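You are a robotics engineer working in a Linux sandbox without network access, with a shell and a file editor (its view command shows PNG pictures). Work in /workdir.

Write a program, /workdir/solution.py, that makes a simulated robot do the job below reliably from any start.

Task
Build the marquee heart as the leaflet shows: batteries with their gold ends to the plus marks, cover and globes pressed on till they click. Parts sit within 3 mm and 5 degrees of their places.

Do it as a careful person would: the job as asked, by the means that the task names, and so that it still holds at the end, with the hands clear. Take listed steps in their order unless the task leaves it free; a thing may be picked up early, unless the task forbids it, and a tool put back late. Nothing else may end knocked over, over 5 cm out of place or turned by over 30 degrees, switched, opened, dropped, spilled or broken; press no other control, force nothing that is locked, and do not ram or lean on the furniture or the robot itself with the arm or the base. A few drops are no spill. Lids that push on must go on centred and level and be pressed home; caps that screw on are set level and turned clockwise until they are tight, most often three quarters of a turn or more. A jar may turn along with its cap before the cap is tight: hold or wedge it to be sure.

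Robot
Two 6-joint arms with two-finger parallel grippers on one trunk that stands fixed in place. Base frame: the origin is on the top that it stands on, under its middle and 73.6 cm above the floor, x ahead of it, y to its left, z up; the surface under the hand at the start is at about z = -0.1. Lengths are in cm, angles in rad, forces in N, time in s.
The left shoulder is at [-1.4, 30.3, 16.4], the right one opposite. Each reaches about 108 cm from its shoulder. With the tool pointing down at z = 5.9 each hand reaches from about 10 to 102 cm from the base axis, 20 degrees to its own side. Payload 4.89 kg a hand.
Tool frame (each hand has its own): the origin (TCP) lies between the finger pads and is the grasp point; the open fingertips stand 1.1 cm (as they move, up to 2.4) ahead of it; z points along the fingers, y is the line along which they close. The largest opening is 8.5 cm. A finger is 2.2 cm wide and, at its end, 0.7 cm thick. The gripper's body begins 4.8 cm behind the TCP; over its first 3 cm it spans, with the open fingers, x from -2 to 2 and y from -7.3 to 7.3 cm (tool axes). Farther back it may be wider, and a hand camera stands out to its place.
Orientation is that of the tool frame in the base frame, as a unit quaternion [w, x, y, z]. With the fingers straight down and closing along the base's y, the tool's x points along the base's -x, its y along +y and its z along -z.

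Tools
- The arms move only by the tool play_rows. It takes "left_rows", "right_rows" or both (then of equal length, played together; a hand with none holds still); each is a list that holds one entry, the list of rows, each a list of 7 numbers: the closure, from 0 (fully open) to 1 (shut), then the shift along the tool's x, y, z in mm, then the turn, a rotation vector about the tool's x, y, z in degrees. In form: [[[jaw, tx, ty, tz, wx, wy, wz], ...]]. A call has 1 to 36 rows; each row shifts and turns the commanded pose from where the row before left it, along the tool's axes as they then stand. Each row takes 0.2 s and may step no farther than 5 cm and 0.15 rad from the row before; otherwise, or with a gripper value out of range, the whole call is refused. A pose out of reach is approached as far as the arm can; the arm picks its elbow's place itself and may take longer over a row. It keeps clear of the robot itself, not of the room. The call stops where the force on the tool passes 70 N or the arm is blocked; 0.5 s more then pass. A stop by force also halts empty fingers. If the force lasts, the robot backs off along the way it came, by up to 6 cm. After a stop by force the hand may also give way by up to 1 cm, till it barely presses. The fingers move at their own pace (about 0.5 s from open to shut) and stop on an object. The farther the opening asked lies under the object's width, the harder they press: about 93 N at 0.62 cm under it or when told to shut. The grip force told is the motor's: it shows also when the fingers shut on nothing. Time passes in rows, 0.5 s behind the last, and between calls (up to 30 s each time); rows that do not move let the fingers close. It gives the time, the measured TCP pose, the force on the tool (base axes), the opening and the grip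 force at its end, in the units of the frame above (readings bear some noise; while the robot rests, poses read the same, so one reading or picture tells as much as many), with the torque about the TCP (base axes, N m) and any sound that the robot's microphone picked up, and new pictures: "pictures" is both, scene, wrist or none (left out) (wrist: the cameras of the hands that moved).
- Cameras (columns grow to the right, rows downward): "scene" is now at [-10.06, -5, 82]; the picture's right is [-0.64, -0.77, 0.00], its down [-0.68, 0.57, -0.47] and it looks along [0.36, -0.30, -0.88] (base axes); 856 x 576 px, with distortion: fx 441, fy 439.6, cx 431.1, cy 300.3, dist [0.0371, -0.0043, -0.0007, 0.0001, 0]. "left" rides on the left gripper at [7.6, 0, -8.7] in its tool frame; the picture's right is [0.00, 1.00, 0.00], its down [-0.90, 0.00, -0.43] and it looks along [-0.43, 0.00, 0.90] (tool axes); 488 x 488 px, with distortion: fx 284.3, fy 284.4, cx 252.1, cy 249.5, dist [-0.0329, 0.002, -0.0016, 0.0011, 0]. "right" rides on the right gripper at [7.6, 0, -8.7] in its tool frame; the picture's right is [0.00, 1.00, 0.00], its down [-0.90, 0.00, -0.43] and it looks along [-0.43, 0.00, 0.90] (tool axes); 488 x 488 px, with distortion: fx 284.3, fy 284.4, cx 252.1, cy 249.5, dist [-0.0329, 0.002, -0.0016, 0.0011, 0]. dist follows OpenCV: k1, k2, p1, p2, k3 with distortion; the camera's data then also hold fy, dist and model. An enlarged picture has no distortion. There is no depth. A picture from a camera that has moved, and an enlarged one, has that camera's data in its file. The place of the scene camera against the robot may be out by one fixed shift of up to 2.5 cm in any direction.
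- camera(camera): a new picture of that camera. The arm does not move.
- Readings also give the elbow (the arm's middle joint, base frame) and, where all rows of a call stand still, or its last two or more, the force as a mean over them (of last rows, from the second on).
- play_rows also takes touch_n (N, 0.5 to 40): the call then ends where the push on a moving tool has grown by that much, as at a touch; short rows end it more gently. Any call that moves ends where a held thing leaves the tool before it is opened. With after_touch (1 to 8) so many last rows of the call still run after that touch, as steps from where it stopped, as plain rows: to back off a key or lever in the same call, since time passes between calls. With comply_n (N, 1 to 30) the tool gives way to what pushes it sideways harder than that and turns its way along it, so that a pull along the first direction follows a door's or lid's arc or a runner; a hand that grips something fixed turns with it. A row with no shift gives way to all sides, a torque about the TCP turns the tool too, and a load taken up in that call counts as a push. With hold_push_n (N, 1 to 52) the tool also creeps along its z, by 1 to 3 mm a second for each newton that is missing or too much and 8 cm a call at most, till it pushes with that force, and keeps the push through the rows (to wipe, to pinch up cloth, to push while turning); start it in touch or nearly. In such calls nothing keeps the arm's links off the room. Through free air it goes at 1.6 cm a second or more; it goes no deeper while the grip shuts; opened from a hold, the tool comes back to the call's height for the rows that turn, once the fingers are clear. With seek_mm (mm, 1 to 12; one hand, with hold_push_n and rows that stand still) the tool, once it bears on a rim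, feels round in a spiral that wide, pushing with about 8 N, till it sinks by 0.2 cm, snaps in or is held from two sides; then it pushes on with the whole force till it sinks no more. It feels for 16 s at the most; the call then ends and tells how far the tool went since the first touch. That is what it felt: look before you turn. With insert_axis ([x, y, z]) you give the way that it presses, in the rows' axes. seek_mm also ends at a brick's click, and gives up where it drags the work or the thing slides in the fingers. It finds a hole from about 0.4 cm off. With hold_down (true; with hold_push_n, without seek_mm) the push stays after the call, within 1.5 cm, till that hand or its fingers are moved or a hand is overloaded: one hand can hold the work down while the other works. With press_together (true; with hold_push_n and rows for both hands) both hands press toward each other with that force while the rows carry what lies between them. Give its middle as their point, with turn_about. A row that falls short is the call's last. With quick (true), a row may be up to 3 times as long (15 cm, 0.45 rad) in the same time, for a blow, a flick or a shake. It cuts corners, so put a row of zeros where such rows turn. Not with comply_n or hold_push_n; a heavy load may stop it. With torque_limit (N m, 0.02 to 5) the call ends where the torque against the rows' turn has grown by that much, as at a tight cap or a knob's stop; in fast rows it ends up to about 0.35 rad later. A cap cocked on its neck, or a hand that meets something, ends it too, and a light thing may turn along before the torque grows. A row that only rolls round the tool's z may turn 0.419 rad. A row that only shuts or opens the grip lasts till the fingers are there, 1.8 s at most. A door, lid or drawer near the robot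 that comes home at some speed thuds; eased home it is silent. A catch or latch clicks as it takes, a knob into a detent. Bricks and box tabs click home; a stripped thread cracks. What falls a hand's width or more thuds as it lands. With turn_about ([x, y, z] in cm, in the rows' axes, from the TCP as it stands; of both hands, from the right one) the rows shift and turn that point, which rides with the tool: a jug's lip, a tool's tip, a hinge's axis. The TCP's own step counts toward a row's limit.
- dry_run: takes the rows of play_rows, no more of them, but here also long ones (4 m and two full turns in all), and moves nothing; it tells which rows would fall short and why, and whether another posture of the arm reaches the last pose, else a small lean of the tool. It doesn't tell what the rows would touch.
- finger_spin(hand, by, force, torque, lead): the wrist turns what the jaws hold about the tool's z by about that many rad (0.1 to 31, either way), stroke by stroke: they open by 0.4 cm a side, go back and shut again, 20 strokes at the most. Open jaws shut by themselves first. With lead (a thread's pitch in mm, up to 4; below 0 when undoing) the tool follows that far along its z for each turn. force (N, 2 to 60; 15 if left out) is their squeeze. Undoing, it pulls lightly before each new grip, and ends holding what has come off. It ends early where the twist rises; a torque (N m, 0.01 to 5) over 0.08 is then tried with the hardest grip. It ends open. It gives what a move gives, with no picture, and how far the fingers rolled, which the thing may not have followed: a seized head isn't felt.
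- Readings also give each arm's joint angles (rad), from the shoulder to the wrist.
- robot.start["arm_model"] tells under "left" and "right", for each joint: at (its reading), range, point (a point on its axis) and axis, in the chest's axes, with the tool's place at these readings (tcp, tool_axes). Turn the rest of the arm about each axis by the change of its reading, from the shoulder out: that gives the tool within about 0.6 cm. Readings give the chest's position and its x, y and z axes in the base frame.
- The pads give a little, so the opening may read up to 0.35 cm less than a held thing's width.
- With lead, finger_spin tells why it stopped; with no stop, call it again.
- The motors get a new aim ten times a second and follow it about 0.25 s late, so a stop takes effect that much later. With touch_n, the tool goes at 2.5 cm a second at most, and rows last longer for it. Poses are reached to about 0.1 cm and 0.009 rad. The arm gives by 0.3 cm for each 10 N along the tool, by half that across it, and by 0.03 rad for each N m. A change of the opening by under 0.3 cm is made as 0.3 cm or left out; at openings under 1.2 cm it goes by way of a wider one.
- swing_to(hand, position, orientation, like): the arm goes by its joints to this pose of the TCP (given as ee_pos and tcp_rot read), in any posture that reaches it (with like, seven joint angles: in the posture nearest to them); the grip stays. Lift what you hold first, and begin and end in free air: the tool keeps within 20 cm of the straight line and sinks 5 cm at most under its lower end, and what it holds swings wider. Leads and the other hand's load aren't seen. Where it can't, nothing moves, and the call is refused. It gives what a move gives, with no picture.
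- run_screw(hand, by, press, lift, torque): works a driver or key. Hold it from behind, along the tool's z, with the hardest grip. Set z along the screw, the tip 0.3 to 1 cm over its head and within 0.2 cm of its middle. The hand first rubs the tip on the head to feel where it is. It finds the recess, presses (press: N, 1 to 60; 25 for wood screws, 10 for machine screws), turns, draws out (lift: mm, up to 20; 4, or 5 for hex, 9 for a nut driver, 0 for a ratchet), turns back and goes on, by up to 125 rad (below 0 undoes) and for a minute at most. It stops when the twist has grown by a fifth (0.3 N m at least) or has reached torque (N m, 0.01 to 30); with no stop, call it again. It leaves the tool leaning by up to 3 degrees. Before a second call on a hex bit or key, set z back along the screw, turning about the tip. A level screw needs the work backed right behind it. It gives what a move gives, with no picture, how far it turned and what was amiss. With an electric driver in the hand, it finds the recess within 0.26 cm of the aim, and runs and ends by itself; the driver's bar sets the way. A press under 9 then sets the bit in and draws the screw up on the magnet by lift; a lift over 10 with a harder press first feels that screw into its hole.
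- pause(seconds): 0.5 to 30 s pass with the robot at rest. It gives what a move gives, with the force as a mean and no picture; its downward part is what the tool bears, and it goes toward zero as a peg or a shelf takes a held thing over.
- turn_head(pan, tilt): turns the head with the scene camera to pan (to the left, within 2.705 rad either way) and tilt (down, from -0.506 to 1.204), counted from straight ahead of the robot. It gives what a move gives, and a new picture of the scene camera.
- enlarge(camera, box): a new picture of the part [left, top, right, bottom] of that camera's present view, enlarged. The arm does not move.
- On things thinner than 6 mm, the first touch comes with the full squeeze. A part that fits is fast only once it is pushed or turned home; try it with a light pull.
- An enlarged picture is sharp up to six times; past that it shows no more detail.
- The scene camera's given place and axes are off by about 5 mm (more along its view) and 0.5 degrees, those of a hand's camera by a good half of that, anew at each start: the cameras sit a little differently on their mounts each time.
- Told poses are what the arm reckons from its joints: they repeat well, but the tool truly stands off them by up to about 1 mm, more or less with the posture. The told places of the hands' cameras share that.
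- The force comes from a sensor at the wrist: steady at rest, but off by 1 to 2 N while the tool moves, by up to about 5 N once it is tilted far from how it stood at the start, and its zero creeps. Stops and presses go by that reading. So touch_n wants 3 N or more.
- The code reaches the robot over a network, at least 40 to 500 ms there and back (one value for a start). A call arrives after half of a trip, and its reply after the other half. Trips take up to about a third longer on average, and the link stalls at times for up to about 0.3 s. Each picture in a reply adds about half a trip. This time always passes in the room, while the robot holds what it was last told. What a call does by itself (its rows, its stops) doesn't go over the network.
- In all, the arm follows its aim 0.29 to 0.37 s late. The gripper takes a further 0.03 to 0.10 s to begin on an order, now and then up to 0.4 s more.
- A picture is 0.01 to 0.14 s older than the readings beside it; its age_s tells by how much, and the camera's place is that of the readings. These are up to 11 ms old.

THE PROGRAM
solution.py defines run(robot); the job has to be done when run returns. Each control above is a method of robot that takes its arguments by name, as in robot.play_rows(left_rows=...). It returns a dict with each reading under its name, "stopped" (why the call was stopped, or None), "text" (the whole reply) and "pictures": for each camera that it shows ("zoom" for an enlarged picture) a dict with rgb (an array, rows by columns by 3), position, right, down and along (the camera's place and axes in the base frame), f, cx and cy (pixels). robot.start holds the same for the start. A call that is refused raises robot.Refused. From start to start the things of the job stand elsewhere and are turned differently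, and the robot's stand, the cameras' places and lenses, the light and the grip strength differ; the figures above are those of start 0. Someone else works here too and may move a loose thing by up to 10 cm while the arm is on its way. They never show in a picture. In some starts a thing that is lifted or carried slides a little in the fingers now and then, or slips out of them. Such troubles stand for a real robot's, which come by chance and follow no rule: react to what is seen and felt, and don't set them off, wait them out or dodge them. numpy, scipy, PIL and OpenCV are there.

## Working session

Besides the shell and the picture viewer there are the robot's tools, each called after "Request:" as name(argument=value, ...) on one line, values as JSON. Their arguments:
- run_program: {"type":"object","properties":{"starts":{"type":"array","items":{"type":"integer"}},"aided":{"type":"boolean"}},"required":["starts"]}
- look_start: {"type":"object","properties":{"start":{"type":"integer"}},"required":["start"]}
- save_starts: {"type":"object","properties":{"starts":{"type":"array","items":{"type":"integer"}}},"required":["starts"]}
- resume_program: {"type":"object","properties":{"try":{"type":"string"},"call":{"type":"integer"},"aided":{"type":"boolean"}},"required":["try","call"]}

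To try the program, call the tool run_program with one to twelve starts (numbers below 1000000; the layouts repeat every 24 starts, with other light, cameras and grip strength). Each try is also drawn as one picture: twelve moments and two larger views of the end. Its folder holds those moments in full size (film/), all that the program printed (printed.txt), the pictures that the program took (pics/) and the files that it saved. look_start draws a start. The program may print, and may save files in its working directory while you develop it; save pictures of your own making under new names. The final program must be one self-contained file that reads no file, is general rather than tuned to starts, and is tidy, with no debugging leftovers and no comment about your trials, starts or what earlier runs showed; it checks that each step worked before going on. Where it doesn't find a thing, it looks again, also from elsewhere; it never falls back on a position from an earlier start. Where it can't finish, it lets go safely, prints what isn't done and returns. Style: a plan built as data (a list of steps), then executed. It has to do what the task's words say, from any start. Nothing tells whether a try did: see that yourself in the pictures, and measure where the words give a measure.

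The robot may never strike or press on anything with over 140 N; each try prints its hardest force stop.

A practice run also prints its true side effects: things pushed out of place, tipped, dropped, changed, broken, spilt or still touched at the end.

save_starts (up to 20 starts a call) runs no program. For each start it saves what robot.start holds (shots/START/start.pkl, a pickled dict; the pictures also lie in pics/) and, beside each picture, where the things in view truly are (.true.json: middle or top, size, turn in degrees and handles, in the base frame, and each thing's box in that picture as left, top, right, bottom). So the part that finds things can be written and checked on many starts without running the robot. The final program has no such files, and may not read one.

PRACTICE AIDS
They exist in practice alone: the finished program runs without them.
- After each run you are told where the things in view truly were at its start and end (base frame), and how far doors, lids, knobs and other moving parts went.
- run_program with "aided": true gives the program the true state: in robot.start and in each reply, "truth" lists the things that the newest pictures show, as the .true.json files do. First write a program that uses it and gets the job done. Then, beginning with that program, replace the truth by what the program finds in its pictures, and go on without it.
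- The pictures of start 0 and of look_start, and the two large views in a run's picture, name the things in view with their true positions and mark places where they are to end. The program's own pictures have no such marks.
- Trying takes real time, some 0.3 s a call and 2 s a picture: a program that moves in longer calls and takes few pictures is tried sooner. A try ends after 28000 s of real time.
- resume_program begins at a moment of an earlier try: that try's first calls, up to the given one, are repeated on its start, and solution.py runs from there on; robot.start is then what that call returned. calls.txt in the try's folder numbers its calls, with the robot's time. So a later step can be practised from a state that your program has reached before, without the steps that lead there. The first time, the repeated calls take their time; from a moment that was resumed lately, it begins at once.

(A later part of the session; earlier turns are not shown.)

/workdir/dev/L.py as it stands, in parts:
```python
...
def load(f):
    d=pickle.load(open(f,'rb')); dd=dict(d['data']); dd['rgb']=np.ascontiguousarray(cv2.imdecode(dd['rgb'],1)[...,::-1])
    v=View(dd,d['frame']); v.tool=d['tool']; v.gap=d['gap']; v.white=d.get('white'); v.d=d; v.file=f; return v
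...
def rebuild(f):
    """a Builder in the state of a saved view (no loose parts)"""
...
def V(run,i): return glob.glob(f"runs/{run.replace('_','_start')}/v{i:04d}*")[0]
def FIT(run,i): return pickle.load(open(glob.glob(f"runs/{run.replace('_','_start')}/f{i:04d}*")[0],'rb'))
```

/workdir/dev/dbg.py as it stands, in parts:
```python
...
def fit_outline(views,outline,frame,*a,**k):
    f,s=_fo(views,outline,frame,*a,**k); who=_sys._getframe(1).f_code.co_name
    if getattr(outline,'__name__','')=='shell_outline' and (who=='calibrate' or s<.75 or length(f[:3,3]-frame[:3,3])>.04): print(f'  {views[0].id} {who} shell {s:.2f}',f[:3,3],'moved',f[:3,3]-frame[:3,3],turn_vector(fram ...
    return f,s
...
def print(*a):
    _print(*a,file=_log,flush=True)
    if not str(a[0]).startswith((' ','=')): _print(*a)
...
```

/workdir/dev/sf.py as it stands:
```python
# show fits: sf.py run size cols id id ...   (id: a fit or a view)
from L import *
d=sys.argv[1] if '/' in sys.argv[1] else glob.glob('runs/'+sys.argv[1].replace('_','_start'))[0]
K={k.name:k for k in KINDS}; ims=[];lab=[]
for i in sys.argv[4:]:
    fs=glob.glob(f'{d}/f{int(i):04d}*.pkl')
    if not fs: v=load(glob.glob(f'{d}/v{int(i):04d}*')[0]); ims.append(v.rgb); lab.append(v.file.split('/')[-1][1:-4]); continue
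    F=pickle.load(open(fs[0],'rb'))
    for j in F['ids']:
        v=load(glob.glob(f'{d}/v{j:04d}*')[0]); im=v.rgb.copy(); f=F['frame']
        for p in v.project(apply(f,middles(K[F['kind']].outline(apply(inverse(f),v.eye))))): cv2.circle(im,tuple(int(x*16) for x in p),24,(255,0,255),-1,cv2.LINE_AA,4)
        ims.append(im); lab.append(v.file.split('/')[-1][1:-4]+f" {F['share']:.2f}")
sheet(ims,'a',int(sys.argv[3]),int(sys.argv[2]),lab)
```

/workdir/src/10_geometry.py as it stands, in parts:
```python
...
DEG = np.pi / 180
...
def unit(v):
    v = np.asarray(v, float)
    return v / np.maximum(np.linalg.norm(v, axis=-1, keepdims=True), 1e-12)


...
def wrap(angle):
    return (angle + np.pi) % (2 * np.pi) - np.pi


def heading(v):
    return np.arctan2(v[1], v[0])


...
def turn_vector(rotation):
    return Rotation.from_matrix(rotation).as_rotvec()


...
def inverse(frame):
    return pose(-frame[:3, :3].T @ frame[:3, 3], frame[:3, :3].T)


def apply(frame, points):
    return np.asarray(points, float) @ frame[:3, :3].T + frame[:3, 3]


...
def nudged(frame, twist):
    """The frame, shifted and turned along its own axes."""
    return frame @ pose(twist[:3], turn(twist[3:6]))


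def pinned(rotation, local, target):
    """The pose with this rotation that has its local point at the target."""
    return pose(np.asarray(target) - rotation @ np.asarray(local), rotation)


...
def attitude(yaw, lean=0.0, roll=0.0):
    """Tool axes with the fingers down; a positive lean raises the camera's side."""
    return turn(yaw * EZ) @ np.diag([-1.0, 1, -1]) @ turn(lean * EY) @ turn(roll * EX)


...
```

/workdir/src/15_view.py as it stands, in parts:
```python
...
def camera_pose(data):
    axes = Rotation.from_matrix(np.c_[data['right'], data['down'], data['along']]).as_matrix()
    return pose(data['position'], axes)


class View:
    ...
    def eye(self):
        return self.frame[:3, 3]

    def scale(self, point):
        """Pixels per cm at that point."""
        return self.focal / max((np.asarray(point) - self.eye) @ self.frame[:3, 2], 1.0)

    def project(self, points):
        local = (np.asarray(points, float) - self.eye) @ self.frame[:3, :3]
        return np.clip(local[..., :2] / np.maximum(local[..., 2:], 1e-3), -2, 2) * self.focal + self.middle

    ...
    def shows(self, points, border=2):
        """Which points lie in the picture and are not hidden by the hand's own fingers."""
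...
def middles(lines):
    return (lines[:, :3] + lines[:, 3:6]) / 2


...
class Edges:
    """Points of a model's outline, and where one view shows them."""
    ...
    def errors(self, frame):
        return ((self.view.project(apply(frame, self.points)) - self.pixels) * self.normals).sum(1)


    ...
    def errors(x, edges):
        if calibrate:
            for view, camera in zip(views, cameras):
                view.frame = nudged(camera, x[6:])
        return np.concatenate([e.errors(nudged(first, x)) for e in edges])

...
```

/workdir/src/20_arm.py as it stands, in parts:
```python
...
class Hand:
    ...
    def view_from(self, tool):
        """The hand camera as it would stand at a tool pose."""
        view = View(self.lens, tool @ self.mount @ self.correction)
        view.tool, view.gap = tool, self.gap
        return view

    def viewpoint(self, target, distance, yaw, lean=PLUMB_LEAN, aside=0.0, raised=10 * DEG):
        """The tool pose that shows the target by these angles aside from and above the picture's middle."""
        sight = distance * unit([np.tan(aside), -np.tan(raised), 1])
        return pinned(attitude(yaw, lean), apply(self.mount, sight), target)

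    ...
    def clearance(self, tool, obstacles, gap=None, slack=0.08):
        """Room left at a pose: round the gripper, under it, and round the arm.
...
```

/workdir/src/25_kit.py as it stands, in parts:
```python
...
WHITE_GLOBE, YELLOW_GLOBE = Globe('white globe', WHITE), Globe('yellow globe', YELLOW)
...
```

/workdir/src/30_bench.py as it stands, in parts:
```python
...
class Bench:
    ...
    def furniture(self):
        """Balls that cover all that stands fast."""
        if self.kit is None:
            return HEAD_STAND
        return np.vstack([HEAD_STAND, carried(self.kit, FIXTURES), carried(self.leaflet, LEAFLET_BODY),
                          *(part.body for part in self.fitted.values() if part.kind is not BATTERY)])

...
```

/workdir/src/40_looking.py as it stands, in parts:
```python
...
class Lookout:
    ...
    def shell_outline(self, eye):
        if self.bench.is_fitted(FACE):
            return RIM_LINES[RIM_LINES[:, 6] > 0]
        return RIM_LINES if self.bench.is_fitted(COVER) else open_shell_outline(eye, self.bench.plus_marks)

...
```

View /workdir/pics/b.png

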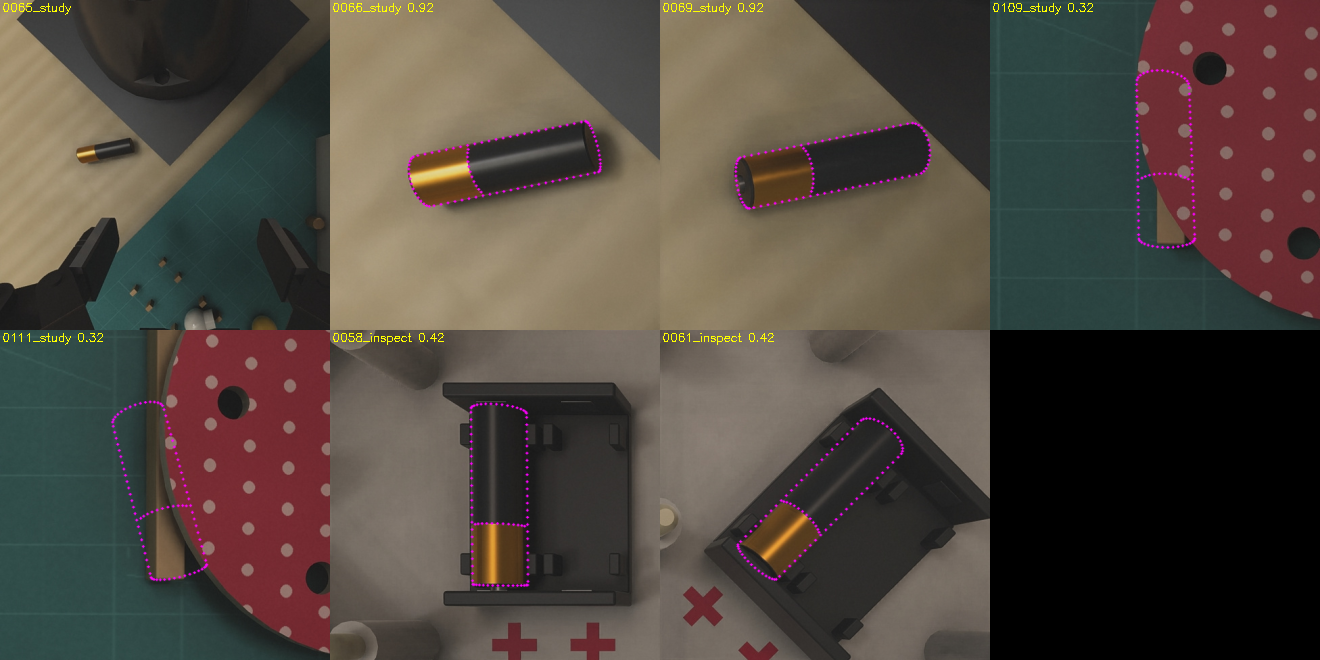

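View /workdir/pics/a.png

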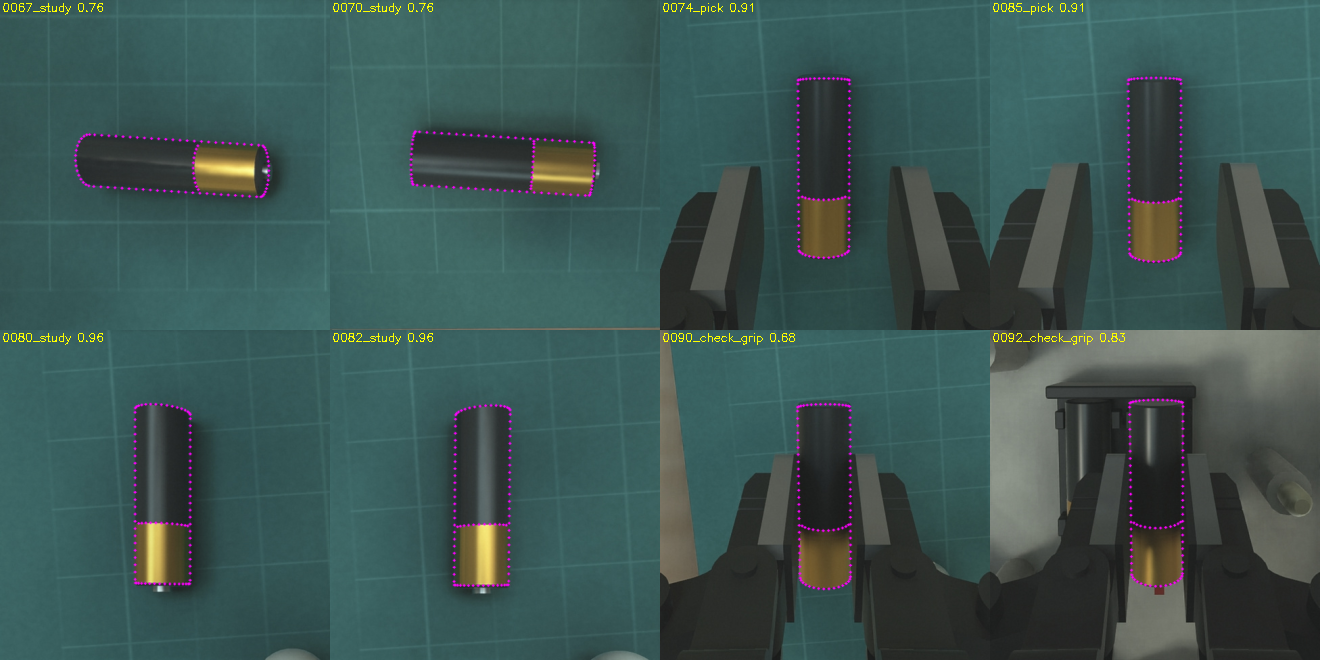

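```bash
cd /workdir; cat > dev/t2.py <<'E'
from L import *
import json
for n in range(24):
    seen={}
    for f in glob.glob(f'shots/{n}/pics/*.true.json'):
        J=json.load(open(f)); J=J if isinstance(J,list) else J.get('things',J)
        for t in J:
            if 'middle' in t and any(k in t['name'] for k in('battery','globe')): seen[tuple(t['middle'])]=t
    o=[(t['name'],p,round(np.hypot(p[0]-6,abs(p[1])-42),1),round(np.hypot(*p[:2]),1),t.get('turn',t.get('turn_deg'))) for p,t in seen.items() if np.hypot(p[0]-6,abs(p[1])-42)<24 or np.hypot(*p[:2])<18]
    print(n,len(seen),sum(t['name']=='battery' for t in seen.values()),o)
B,v=rebuild(V('014_34',66)); h=B.hand; b=B.bench; F=FIT('014_34',66); p=F['frame'][:3,3]
rad=heading(p-h.linkage.shoulder); print('axis rel',wrap(heading(F['frame'][:3,0])-rad)/DEG)
yaws=np.arange(-180,180,15); print('    ',' '.join(f'{y:4d}' for y in yaws))
for lean in (-40,-30,20,30,40,50,60):
    row=[]
    for y in yaws:
        t=pinned(attitude(rad+y*DEG,lean*DEG),(0,0,2),p); a=h.clearance(t,b.furniture(),3)
        row.append(f'{a[2]:4.1f}' if np.isfinite(a[2]) else '   .')
    print(f'{lean:4d}',' '.join(row))
E
python3 dev/t2.py
```

```text
0 0 0 []
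1 0 0 []
2 0 0 []
3 0 0 []
4 0 0 []
5 0 0 []
6 0 0 []
7 0 0 []
8 0 0 []
9 0 0 []
10 0 0 []
11 0 0 []
12 0 0 []
13 0 0 []
14 0 0 []
15 0 0 []
16 0 0 []
17 0 0 []
18 0 0 []
19 0 0 []
20 0 0 []
21 0 0 []
22 0 0 []
23 0 0 []
axis rel -55.837223221579855
     -180 -165 -150 -135 -120 -105  -90  -75  -60  -45  -30  -15    0   15   30   45   60   75   90  105  120  135  150  165
 -40  3.1  2.6  2.1  1.8  0.5    .    .    .    .    .    .    .    .    .    .    .    .    .    .    .    .    .  2.1  2.6
 -30  2.7  2.1  1.1 -0.3    .    .    .    .    .    .    .    .    .    .    .    .    .    .    .    .    .    .  1.5  2.5
  20    .    .    .    .    .    .    .    .    .    .    .    .    .    .    .    .    .    .    .    .    .    .    .    .
  30    .    .    .    .    .    .    .    . -5.6 -3.8 -2.6 -1.4 -0.3  0.5  1.1 -0.3    .    .    .    .    .    .    .    .
  40    .    .    .    .    .    .    . -5.7 -3.5 -1.5 -0.0  1.2  2.1  2.6  2.1  1.8  0.5    .    .    .    .    .    .    .
  50    .    .    .    .    .    . -6.2 -3.5 -1.0  1.0  2.2  2.7  3.2  2.7  2.2  1.8  1.5  0.6    .    .    .    .    .    .
  60    .    .    .    .    .    . -4.1 -1.0  1.4  1.4  1.4  1.4  1.4  1.4  1.4  1.4  1.3  0.2 -0.7    .    .    .    .    .
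```

```bash
cd /workdir; find shots/10 | head; head -c 900 $(find shots/10 -name '*right*.true.json' | head -1); cat tab.py | head -20
```

```text
shots/10
shots/10/start.pkl
shots/10/pics
shots/10/pics/000_scene.png
shots/10/pics/000_left.json
shots/10/pics/000_left.png
shots/10/pics/000_scene.json
shots/10/pics/000_scene.true.json
shots/10/pics/000_right.true.json
shots/10/pics/000_right.png
{"time_s": 0.0, "things": [{"name": "heart face", "centre": [32.9, -5.6, 2.6], "size": [23.1, 20.5, 2.4], "yaw": 178.0, "tilt": 5, "foot_top_z": [0.6, 4.7]}, {"name": "battery", "centre": [10.8, -54.6, 0.7], "size": [4.9, 1.4, 1.5], "yaw": -125.0, "tilt": 0, "foot_top_z": [0.0, 1.4], "box": [507, 90, 511, 99]}, {"name": "battery", "centre": [47.9, -61.3, 1.6], "size": [4.9, 1.4, 1.5], "yaw": -91.0, "tilt": 0, "foot_top_z": [0.9, 2.3], "box": [400, 320, 430, 328]}, {"name": "battery cover", "centre": [22.0, -76.9, 1.3], "size": [6.5, 5.2, 1.0], "yaw": 6.0, "tilt": 0, "foot_top_z": [0.9, 1.8], "box": [333, 160, 372, 209]}, {"name": "bulb globe", "centre": [37.0, -64.9, 1.9], "size": [2.1, 2.1, 2.6], "yaw": 4.0, "tilt": 90, "foot_top_z": [0.9, 3.0], "box": [404, 267, 418, 283]}, {"name": "bulb globe", "centre": [38.9, -55.8, 1.9], "size": [2.1, 2.1, 2.6], "yaw": 10.0, "tilt": 90, "foot_top_import json,glob,pickle,sys
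for s in range(int(sys.argv[1]),int(sys.argv[2])):
    th={}
    for f in glob.glob(f'shots/{s}/pics/*.true.json'):
        for t in json.load(open(f))['things']:
            if 'centre' not in t or 'size' not in t: print('ODD',t); continue
            th[(t['name'],tuple(t['centre']))]=t
    d=pickle.load(open(f'shots/{s}/start.pkl','rb'))
    print('== start',s,'L',d['left_ee_pos'],'R',d['right_ee_pos'])
    o=[]
    for k in sorted(th):
        t=th[k]
        if t['name'] in('bulb globe','project board'): continue
        o.append(f"{t['name'].split()[-1]}{t['centre']} y{t['yaw']:.0f} t{t['tilt']}")
    print('  ','; '.join(o))
    print('   g',' '.join(f"({t['centre'][0]:.0f},{t['centre'][1]:.0f},t{t['tilt']})" for k,t in sorted(th.items()) if t['name']=='bulb globe'))
```

```bash
cd /workdir; cat > dev/t2.py <<'E'
from L import *
import json
for n in range(24):
    seen={}
    for f in glob.glob(f'shots/{n}/pics/*.true.json'):
        for t in json.load(open(f))['things']:
            if 'centre' in t and any(k in t['name'] for k in('battery','globe')): seen[tuple(t['centre'])]=t
    o=[f"{t['name']}{p} r{np.hypot(p[0]-6,abs(p[1])-42):.1f} rel{wrap(t['yaw']*DEG-np.arctan2(p[1]+42,p[0]-6))/DEG:.0f}" for p,t in seen.items() if np.hypot(p[0]-6,abs(p[1])-42)<22 or np.hypot(*p[:2])<18]
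    print(n,len(seen),sum(t['name']=='battery' for t in seen.values()),[t['tilt'] for t in seen.values() if 'battery' in t['name']],*o)
E
python3 dev/t2.py
```

```text
0 12 2 [165, 2, 0]
1 11 1 [0, 0]
2 12 1 [9, 3]
3 13 2 [9, 9, 9]
4 12 2 [9, 9, 0]
5 13 2 [0, 0, 12]
6 13 2 [0, 0, 9]
7 13 2 [9, 9, 0] battery(13.9, -59.1, 1.2) r18.8 rel-128
8 12 2 [9, 3, 0]
9 13 2 [0, 3, 0]
10 12 2 [0, 0, 0] battery(10.8, -54.6, 0.7) r13.5 rel-56
11 13 2 [9, 9, 7]
12 12 2 [9, 9, 0]
13 13 2 [0, 0, 0]
14 12 2 [104, 3, 0]
15 13 2 [0, 3, 0] battery(21.7, -49.5, 1.5) r17.4 rel115
16 13 2 [9, 9, 0]
17 13 2 [9, 9, 0] battery(21.2, -57.4, 1.2) r21.6 rel98
18 13 2 [0, 99, 0] battery(0.6, -9.6, -0.2) r32.8 rel-178 battery cover(19.2, -36.4, 0.4) r14.3 rel19
19 12 2 [9, 3, 0]
20 12 1 [0, 0]
21 12 1 [9, 0]
22 13 2 [0, 0, 0] battery(4.7, -58.8, 0.6) r16.9 rel157
23 12 1 [0, 0]
```

```bash
cd /workdir; sed -i '/hardest press of base, trunk or arm so far: 69 N.\]$/{/heard/!d}' runs/014_start30/log.txt;  python3 dev/sm.py 014_30 2500 | tail -4; grep -B2 -A2 "lies where" runs/014_start25/log.txt runs/014_start30/log.txt | cut -c1-220; python3 dev/sf.py 014_25 330 4 564 565 570 571 218; cp pics/a.png pics/b.png;  python3 dev/sf.py 014_42 330 4 293 300 164 246 284 285
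```

```text
     wg2:[call 293 play_rows] ['the left forearm leant on something, up to 71 N', 'hardest press of base, trunk or arm so far: 69 N', 'stopped in row 1 (left hand): the arm was bl 
     !white globe 2: the left arm stopped short: stopped in row 1 (left hand): the arm was blocked (forearm on something outside); the commanded pose is now wg3:check_g#365(0.87,0.21,6d) wg5:study#493(0.37,0.03,15d) 
     !white globe 5: no white globe lies where one was seen 
     !The marquee heart is built.
runs/014_start25/log.txt-== yellow globe 3 call 562 t 868 cpu 48
runs/014_start25/log.txt-  565 study yellow globe 0.29 at [  8.12 -34.9   -0.08] moved [ 0.01  0.01 -0.17] 20.4deg tilt 86
runs/014_start25/log.txt:yellow globe 3: no yellow globe lies where one was seen
runs/014_start25/log.txt-  573 study yellow globe 0.67 at [  0.06 -36.12   0.97] moved [-0.02 -0.01  0.02] 2.0deg tilt 123
runs/014_start25/log.txt-  578 grip right yaw 171 lean 50 roll 0 w 2.10 open 3.30 cost 2.30
--
runs/014_start30/log.txt-== white globe 5 call 489 t 661 cpu 37
runs/014_start30/log.txt-  493 study white globe 0.37 at [-6.53  6.47  1.22] moved [-0.02 -0.01  0.02] 15.0deg tilt 13
runs/014_start30/log.txt:white globe 5: no white globe lies where one was seen
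runs/014_start30/log.txt-  502 study white globe 1.00 at [ -0.73 -22.93   1.07] moved [ 0. -0.  0.] 8.2deg tilt 91
runs/014_start30/log.txt-  507 grip right yaw 129 lean 50 roll 0 w 2.10 open 3.30 cost 0.72Traceback (most recent call last):
  File "/workdir/dev/sf.py", line 7, in <module>
    if not fs: v=load(glob.glob(f'{d}/v{int(i):04d}*')[0]); ims.append(v.rgb); lab.append(v.file.split('/')[-1][1:-4]); continue
                      ~~~~~~~~~~~~~~~~~~~~~~~~~~~~~~~~^^^
IndexError: list index out of range
```

View /workdir/pics/b.png

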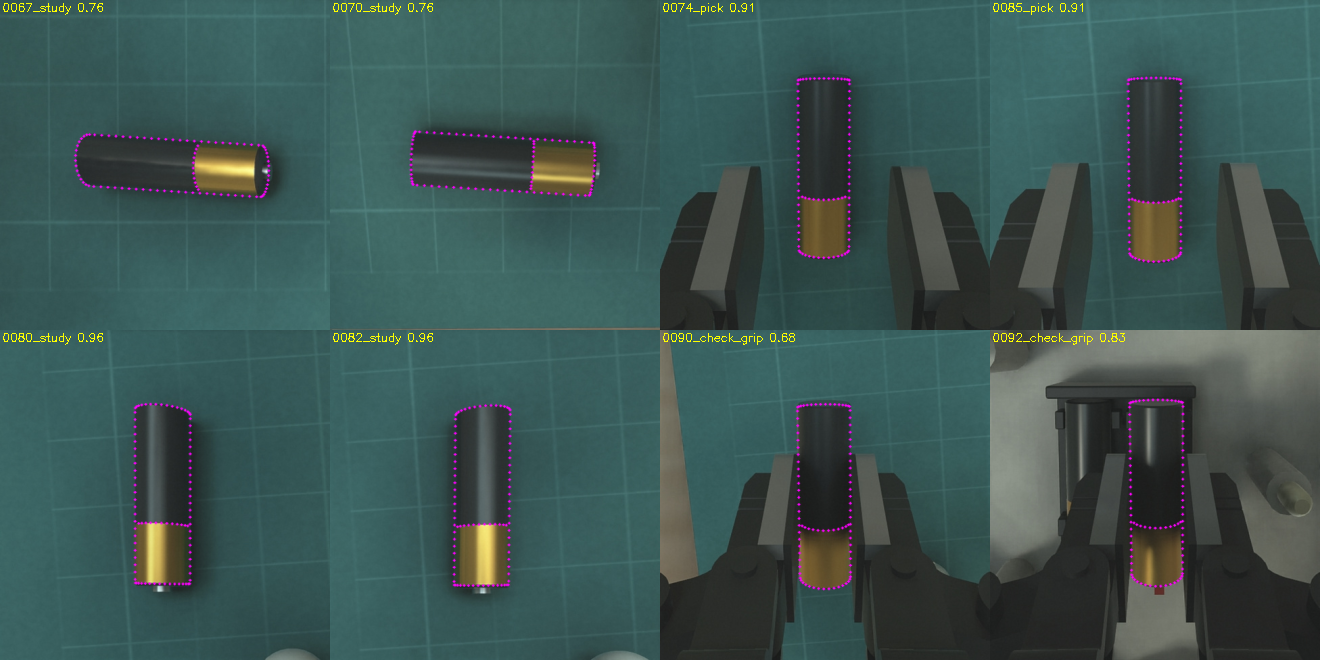

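View /workdir/pics/a.png

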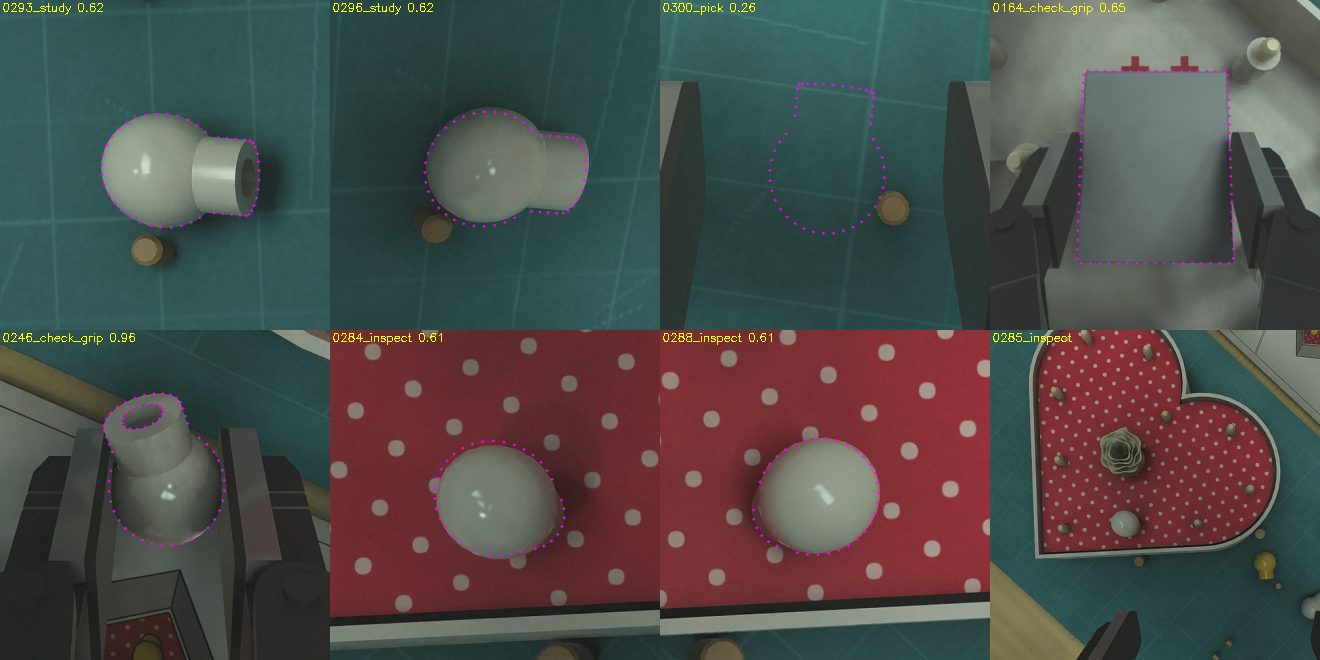

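```bash
cd /workdir; python3 dev/sf.py 014_25 330 4 564 565 218 573 217; grep calibrate runs/01[34]*/log.txt; grep -h -A2 " insert " runs/014_start25/log.txt | grep -v press | grep -v call | tr -s ' ' | tr '\n' ' ' | sed 's/--/\n/g'
```

```text
runs/013_start0/log.txt:  9 calibrate shell 0.95 [ 32.25 -46.9    0.77] moved [-0.17 -0.01  0.25] [-0.09 -0.02  0.03]
runs/013_start3/log.txt:  10 calibrate shell 1.00 [35.05  9.71  0.05] moved [0.15 0.24 0.28] [-0.15  0.04 -0.34]
runs/013_start3/log.txt:  211 calibrate shell 1.00 [35.11  9.79  0.13] moved [0.05 0.02 0.08] [0.03 0.08 0.18]
runs/014_start25/log.txt:  11 calibrate shell 0.96 [ 33.03 -45.18  -0.13] moved [-0.34 -0.22 -0.49] [0.11 0.08 0.24]
runs/014_start30/log.txt:  12 calibrate shell 0.98 [33.49 10.54  0.45] moved [-0.13  0.11 -0.68] [ 0.08  0.03 -0.11]
runs/014_start30/log.txt:  163 calibrate shell 0.99 [33.48 10.51  0.6 ] moved [ 0.08 -0.03  0.14] [-0.01 -0.03  0.17]
runs/014_start34/log.txt:  11 calibrate shell 0.94 [ 35.45 -40.77   0.98] moved [-0.08  0.01 -0.13] [ 0.09 -0.06 -0.05]
runs/014_start42/log.txt:  11 calibrate shell 0.99 [32.96  4.4  -0.08] moved [-0.05  0.51 -0.35] [0.17 0.07 0.41]
runs/014_start42/log.txt:  193 calibrate shell 1.00 [32.93  4.47  0.04] moved [-0.04 -0.02  0.12] [0.1  0.05 0.08]
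 51 insert yaw -91 lean -0 roll -0 gap 1.41  touch True [0. 0. 0.41] 
  86 insert yaw -92 lean -0 roll -0 gap 1.45  touch True [0. 0. 0.52] 
  140 insert yaw 178 lean 0 roll 0 gap 6.51  touch True [0. 0. 0.03] 
  172 insert yaw -92 lean -1 roll 0 gap 3.0  touch True [ 0. 0. -0.02] 
  201 insert yaw -143 lean -45 roll 0 gap 2.04  touch True [0. 0. 0.72]  touch True [-0.1 -0.07 0.19] 
  247 insert yaw -167 lean -42 roll 1 gap 1.99  touch True [0. 0. 0.69]  touch True [-0.12 -0.03 0.19] 
  306 insert yaw -179 lean -41 roll 0 gap 2.04  touch True [0. 0. 0.18] 
  358 insert yaw -86 lean -41 roll -1 gap 2.04  touch True [0. 0. 0.83]  touch True [ 0.01 -0.12 0.16] 
  411 insert yaw 76 lean -40 roll -0 gap 2.04  touch True [0. 0. 0.25] 
  508 insert yaw -173 lean -40 roll -1 gap 2.04  touch True [0. 0. 0.22] 
  543 insert yaw 57 lean -38 roll -1 gap 1.99  touch True [0. 0. 0.83]  touch True [0.07 0.1 0.21] 
  606 insert yaw 106 lean -40 roll 0 gap 2.04  touch True [0. 0. 0.22] 
  661 insert yaw 54 lean -39 roll -0 gap 2.04  touch True [0. 0. 0.67]  touch True [0.07 0.1 0.24] 
  697 insert yaw -74 lean -29 roll -2 gap 2.04  touch True [0. 0. 0.11] 
```

View /workdir/pics/a.png

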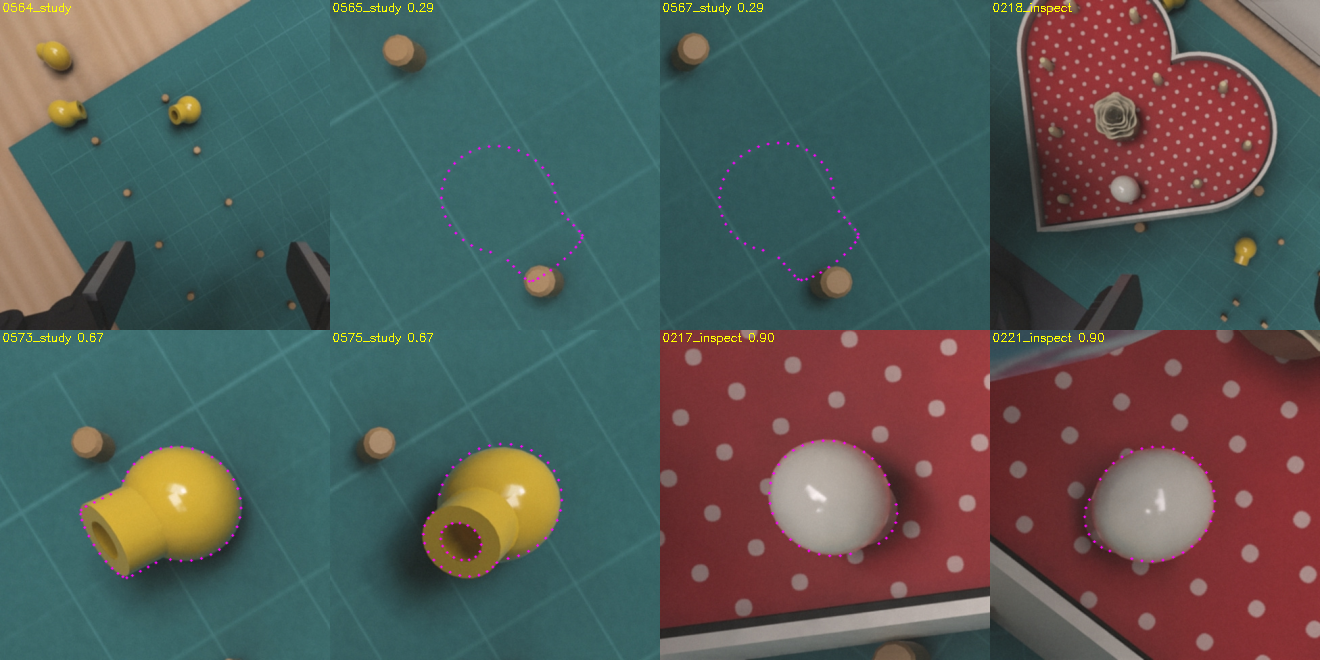

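```bash
cd /workdir; cat > dev/ba.py <<'E'
from L import *
for d in sorted(glob.glob('runs/'+sys.argv[1])):
  P={'left':[],'right':[]}
  for fn in sorted(glob.glob(d+'/f0*study*')+glob.glob(d+'/f0*inspect*')):
    F=pickle.load(open(fn,'rb'))
    if 'globe' not in F['kind'] or F['share']<.5: continue
    vs=[load(glob.glob(f'{d}/v{j:04d}*')[0]) for j in F['ids']]; r=[]
    for v in vs:
        f,s=fit_outline([v],WHITE_GLOBE.outline,F['frame'],(.25,.15,.1),(.2,.2,.2,.01,.01,.01)); r.append((v.frame,apply(inverse(v.frame),f[:3,3])))
    P[vs[0].d['hand']].append(r)
  for h,ps in P.items():
    if len(ps)<6: continue
    def res(x):
        o=[]
        for (A,a),(B,b) in ps:
            A,B=nudged(A,x),nudged(B,x); n=unit(np.cross(A[:3,:3]@a,B[:3,:3]@b)); o.append(n@(A[:3,3]-B[:3,3]))
        return np.array(o)
    sp=np.array([.15]*3+[.004]*3)
    x=least_squares(lambda x:np.r_[res(x)/.02,x/sp],np.zeros(6),loss='soft_l1').x
    v=[v for v in map(load,sorted(glob.glob(d+'/v*study*'))) if v.d['hand']==h][0]; c=inverse(camera_pose(v.d['data']))@v.frame
    print(d,h,len(ps),'rms',np.std(res(x*0)).round(3),np.mean(res(x*0)).round(3),'->',np.sqrt(np.mean(res(x)**2)).round(3),'extra',x[:3],x[3:]/DEG,'had',c[:3,3],turn_vector(c[:3,:3])/DEG)
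E
python3 dev/ba.py '01[34]*'
```

```text
runs/013_start0 right 24 rms 0.023 0.026 -> 0.02 extra [-0.02  0.02 -0.11] [ 0.02 -0.    0.07] had [ 0.21  0.01 -0.22] [ 0.08 -0.19  0.07]
runs/013_start3 left 25 rms 0.017 0.027 -> 0.014 extra [-0.03 -0.04 -0.  ] [ 0.05 -0.02  0.09] had [ 0.07 -0.33 -0.35] [-0.24 -0.21  0.13]
runs/013_start3 right 6 rms 0.013 -0.03 -> 0.012 extra [-0. -0.  0.] [ 0.01  0.02 -0.12] had [-0.09  0.19 -0.4 ] [-0.11  0.19  0.27]
runs/014_start25 right 29 rms 0.015 -0.043 -> 0.014 extra [ 0.04  0.   -0.02] [ 0.01 -0.05 -0.17] had [-0.05 -0.07 -0.05] [ 0.33 -0.08 -0.13]
runs/014_start30 left 12 rms 0.011 0.06 -> 0.012 extra [-0.02  0.   -0.01] [-0.01 -0.03  0.21] had [ 0.18 -0.26 -0.74] [-0.03 -0.11 -0.29]
runs/014_start30 right 20 rms 0.033 -0.011 -> 0.019 extra [-0.02  0.04 -0.15] [ 0.    0.03 -0.03] had [ 0.15 -0.13  0.43] [ 0.08 -0.06  0.15]
runs/014_start42 right 22 rms 0.032 0.03 -> 0.017 extra [-0.02 -0.03 -0.14] [ 0.09 -0.04  0.11] had [ 0.28  0.03 -0.05] [ 0.11  0.35 -0.27]
```

```bash
cd /workdir; cat > dev/t2.py <<'E'
from L import *
B,v=rebuild(V('014_25',42)); h=B.hand; b=B.bench; b.fitted={}; h.reply[h.name+'_finger_gap']=8.5
def cov(looks):
    vs=[h.view_from(h.viewpoint(b.kit[:3,3],d,y*DEG,l*DEG,a*DEG)) for d,y,l,a in looks]; cams=[v.frame for v in vs]; E=[]
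    for v in vs:
        L=B.shell_outline(apply(inverse(b.kit),v.eye)); L=L[v.shows(apply(b.kit,middles(L)))]
        p,q=v.project(apply(b.kit,L[:,:3])),v.project(apply(b.kit,L[:,3:6])); E.append(Edges(v,middles(L),(p+q)/2,unit(q-p)@np.array([[0,1],[-1,0.]])/v.scale(b.kit[:3,3]),None))
    sp=np.r_[1,1,1,.002,.002,.1,.4,.4,.4,.006,.006,.006,[.03]*3*len(vs)]
    def err(x):
        for k,v in enumerate(vs): v.frame=nudged(cams[k],x[6:12]+np.r_[x[12+3*k:15+3*k],0,0,0])
        return np.concatenate([e.errors(nudged(b.kit,x)) for e in E])
    z=err(sp*0); J=np.array([err(1e-4*s)-z for s in np.eye(len(sp))]).T/1e-4
    s=np.sqrt(np.diag(np.linalg.inv(J.T@J/.03**2+np.diag(sp**-2.)))); print('kit',s[:3].round(3),s[3:6]/DEG,'cam',s[6:9].round(3),s[9:12]/DEG,[len(e.points) for e in E])
np.set_printoptions(precision=3)
cov([(30,0,15,0),(27,85,40,0),(27,-85,-5,0),(19,-150,20,0)])
cov([(32,0,25,-22),(32,0,25,22),(27,85,55,0),(27,-85,-15,0),(24,-150,20,-18),(24,-150,20,18)])
cov([(32,85,45,-22),(32,85,0,22),(32,0,-10,-22),(32,0,45,22),(32,-85,0,-22),(32,-85,45,22)])
cov([(30,85,25,-22),(30,85,25,22),(28,0,-15,0),(28,0,55,0),(30,-85,25,-22),(30,-85,25,22)])
cov([(30,85,25,-22),(30,85,25,22),(28,0,-15,0),(28,0,55,0),(30,-85,25,-22),(30,-85,25,22),(22,-150,20,0)])
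E
python3 dev/t2.py
```

```text
kit [0.015 0.021 0.072] [0.022 0.049 0.143] cam [0.02  0.021 0.073] [0.028 0.031 0.146] [290, 282, 292, 190]
kit [0.013 0.015 0.043] [0.018 0.021 0.05 ] cam [0.015 0.015 0.044] [0.017 0.019 0.05 ] [249, 240, 287, 292, 222, 190]
kit [0.013 0.013 0.03 ] [0.018 0.015 0.031] cam [0.016 0.015 0.03 ] [0.017 0.019 0.029] [263, 252, 282, 237, 264, 233]
kit [0.013 0.013 0.036] [0.016 0.02  0.032] cam [0.016 0.015 0.036] [0.016 0.02  0.031] [225, 242, 292, 292, 254, 189]
kit [0.012 0.012 0.035] [0.013 0.019 0.032] cam [0.014 0.014 0.035] [0.016 0.016 0.031] [225, 242, 292, 292, 254, 189, 244]
```

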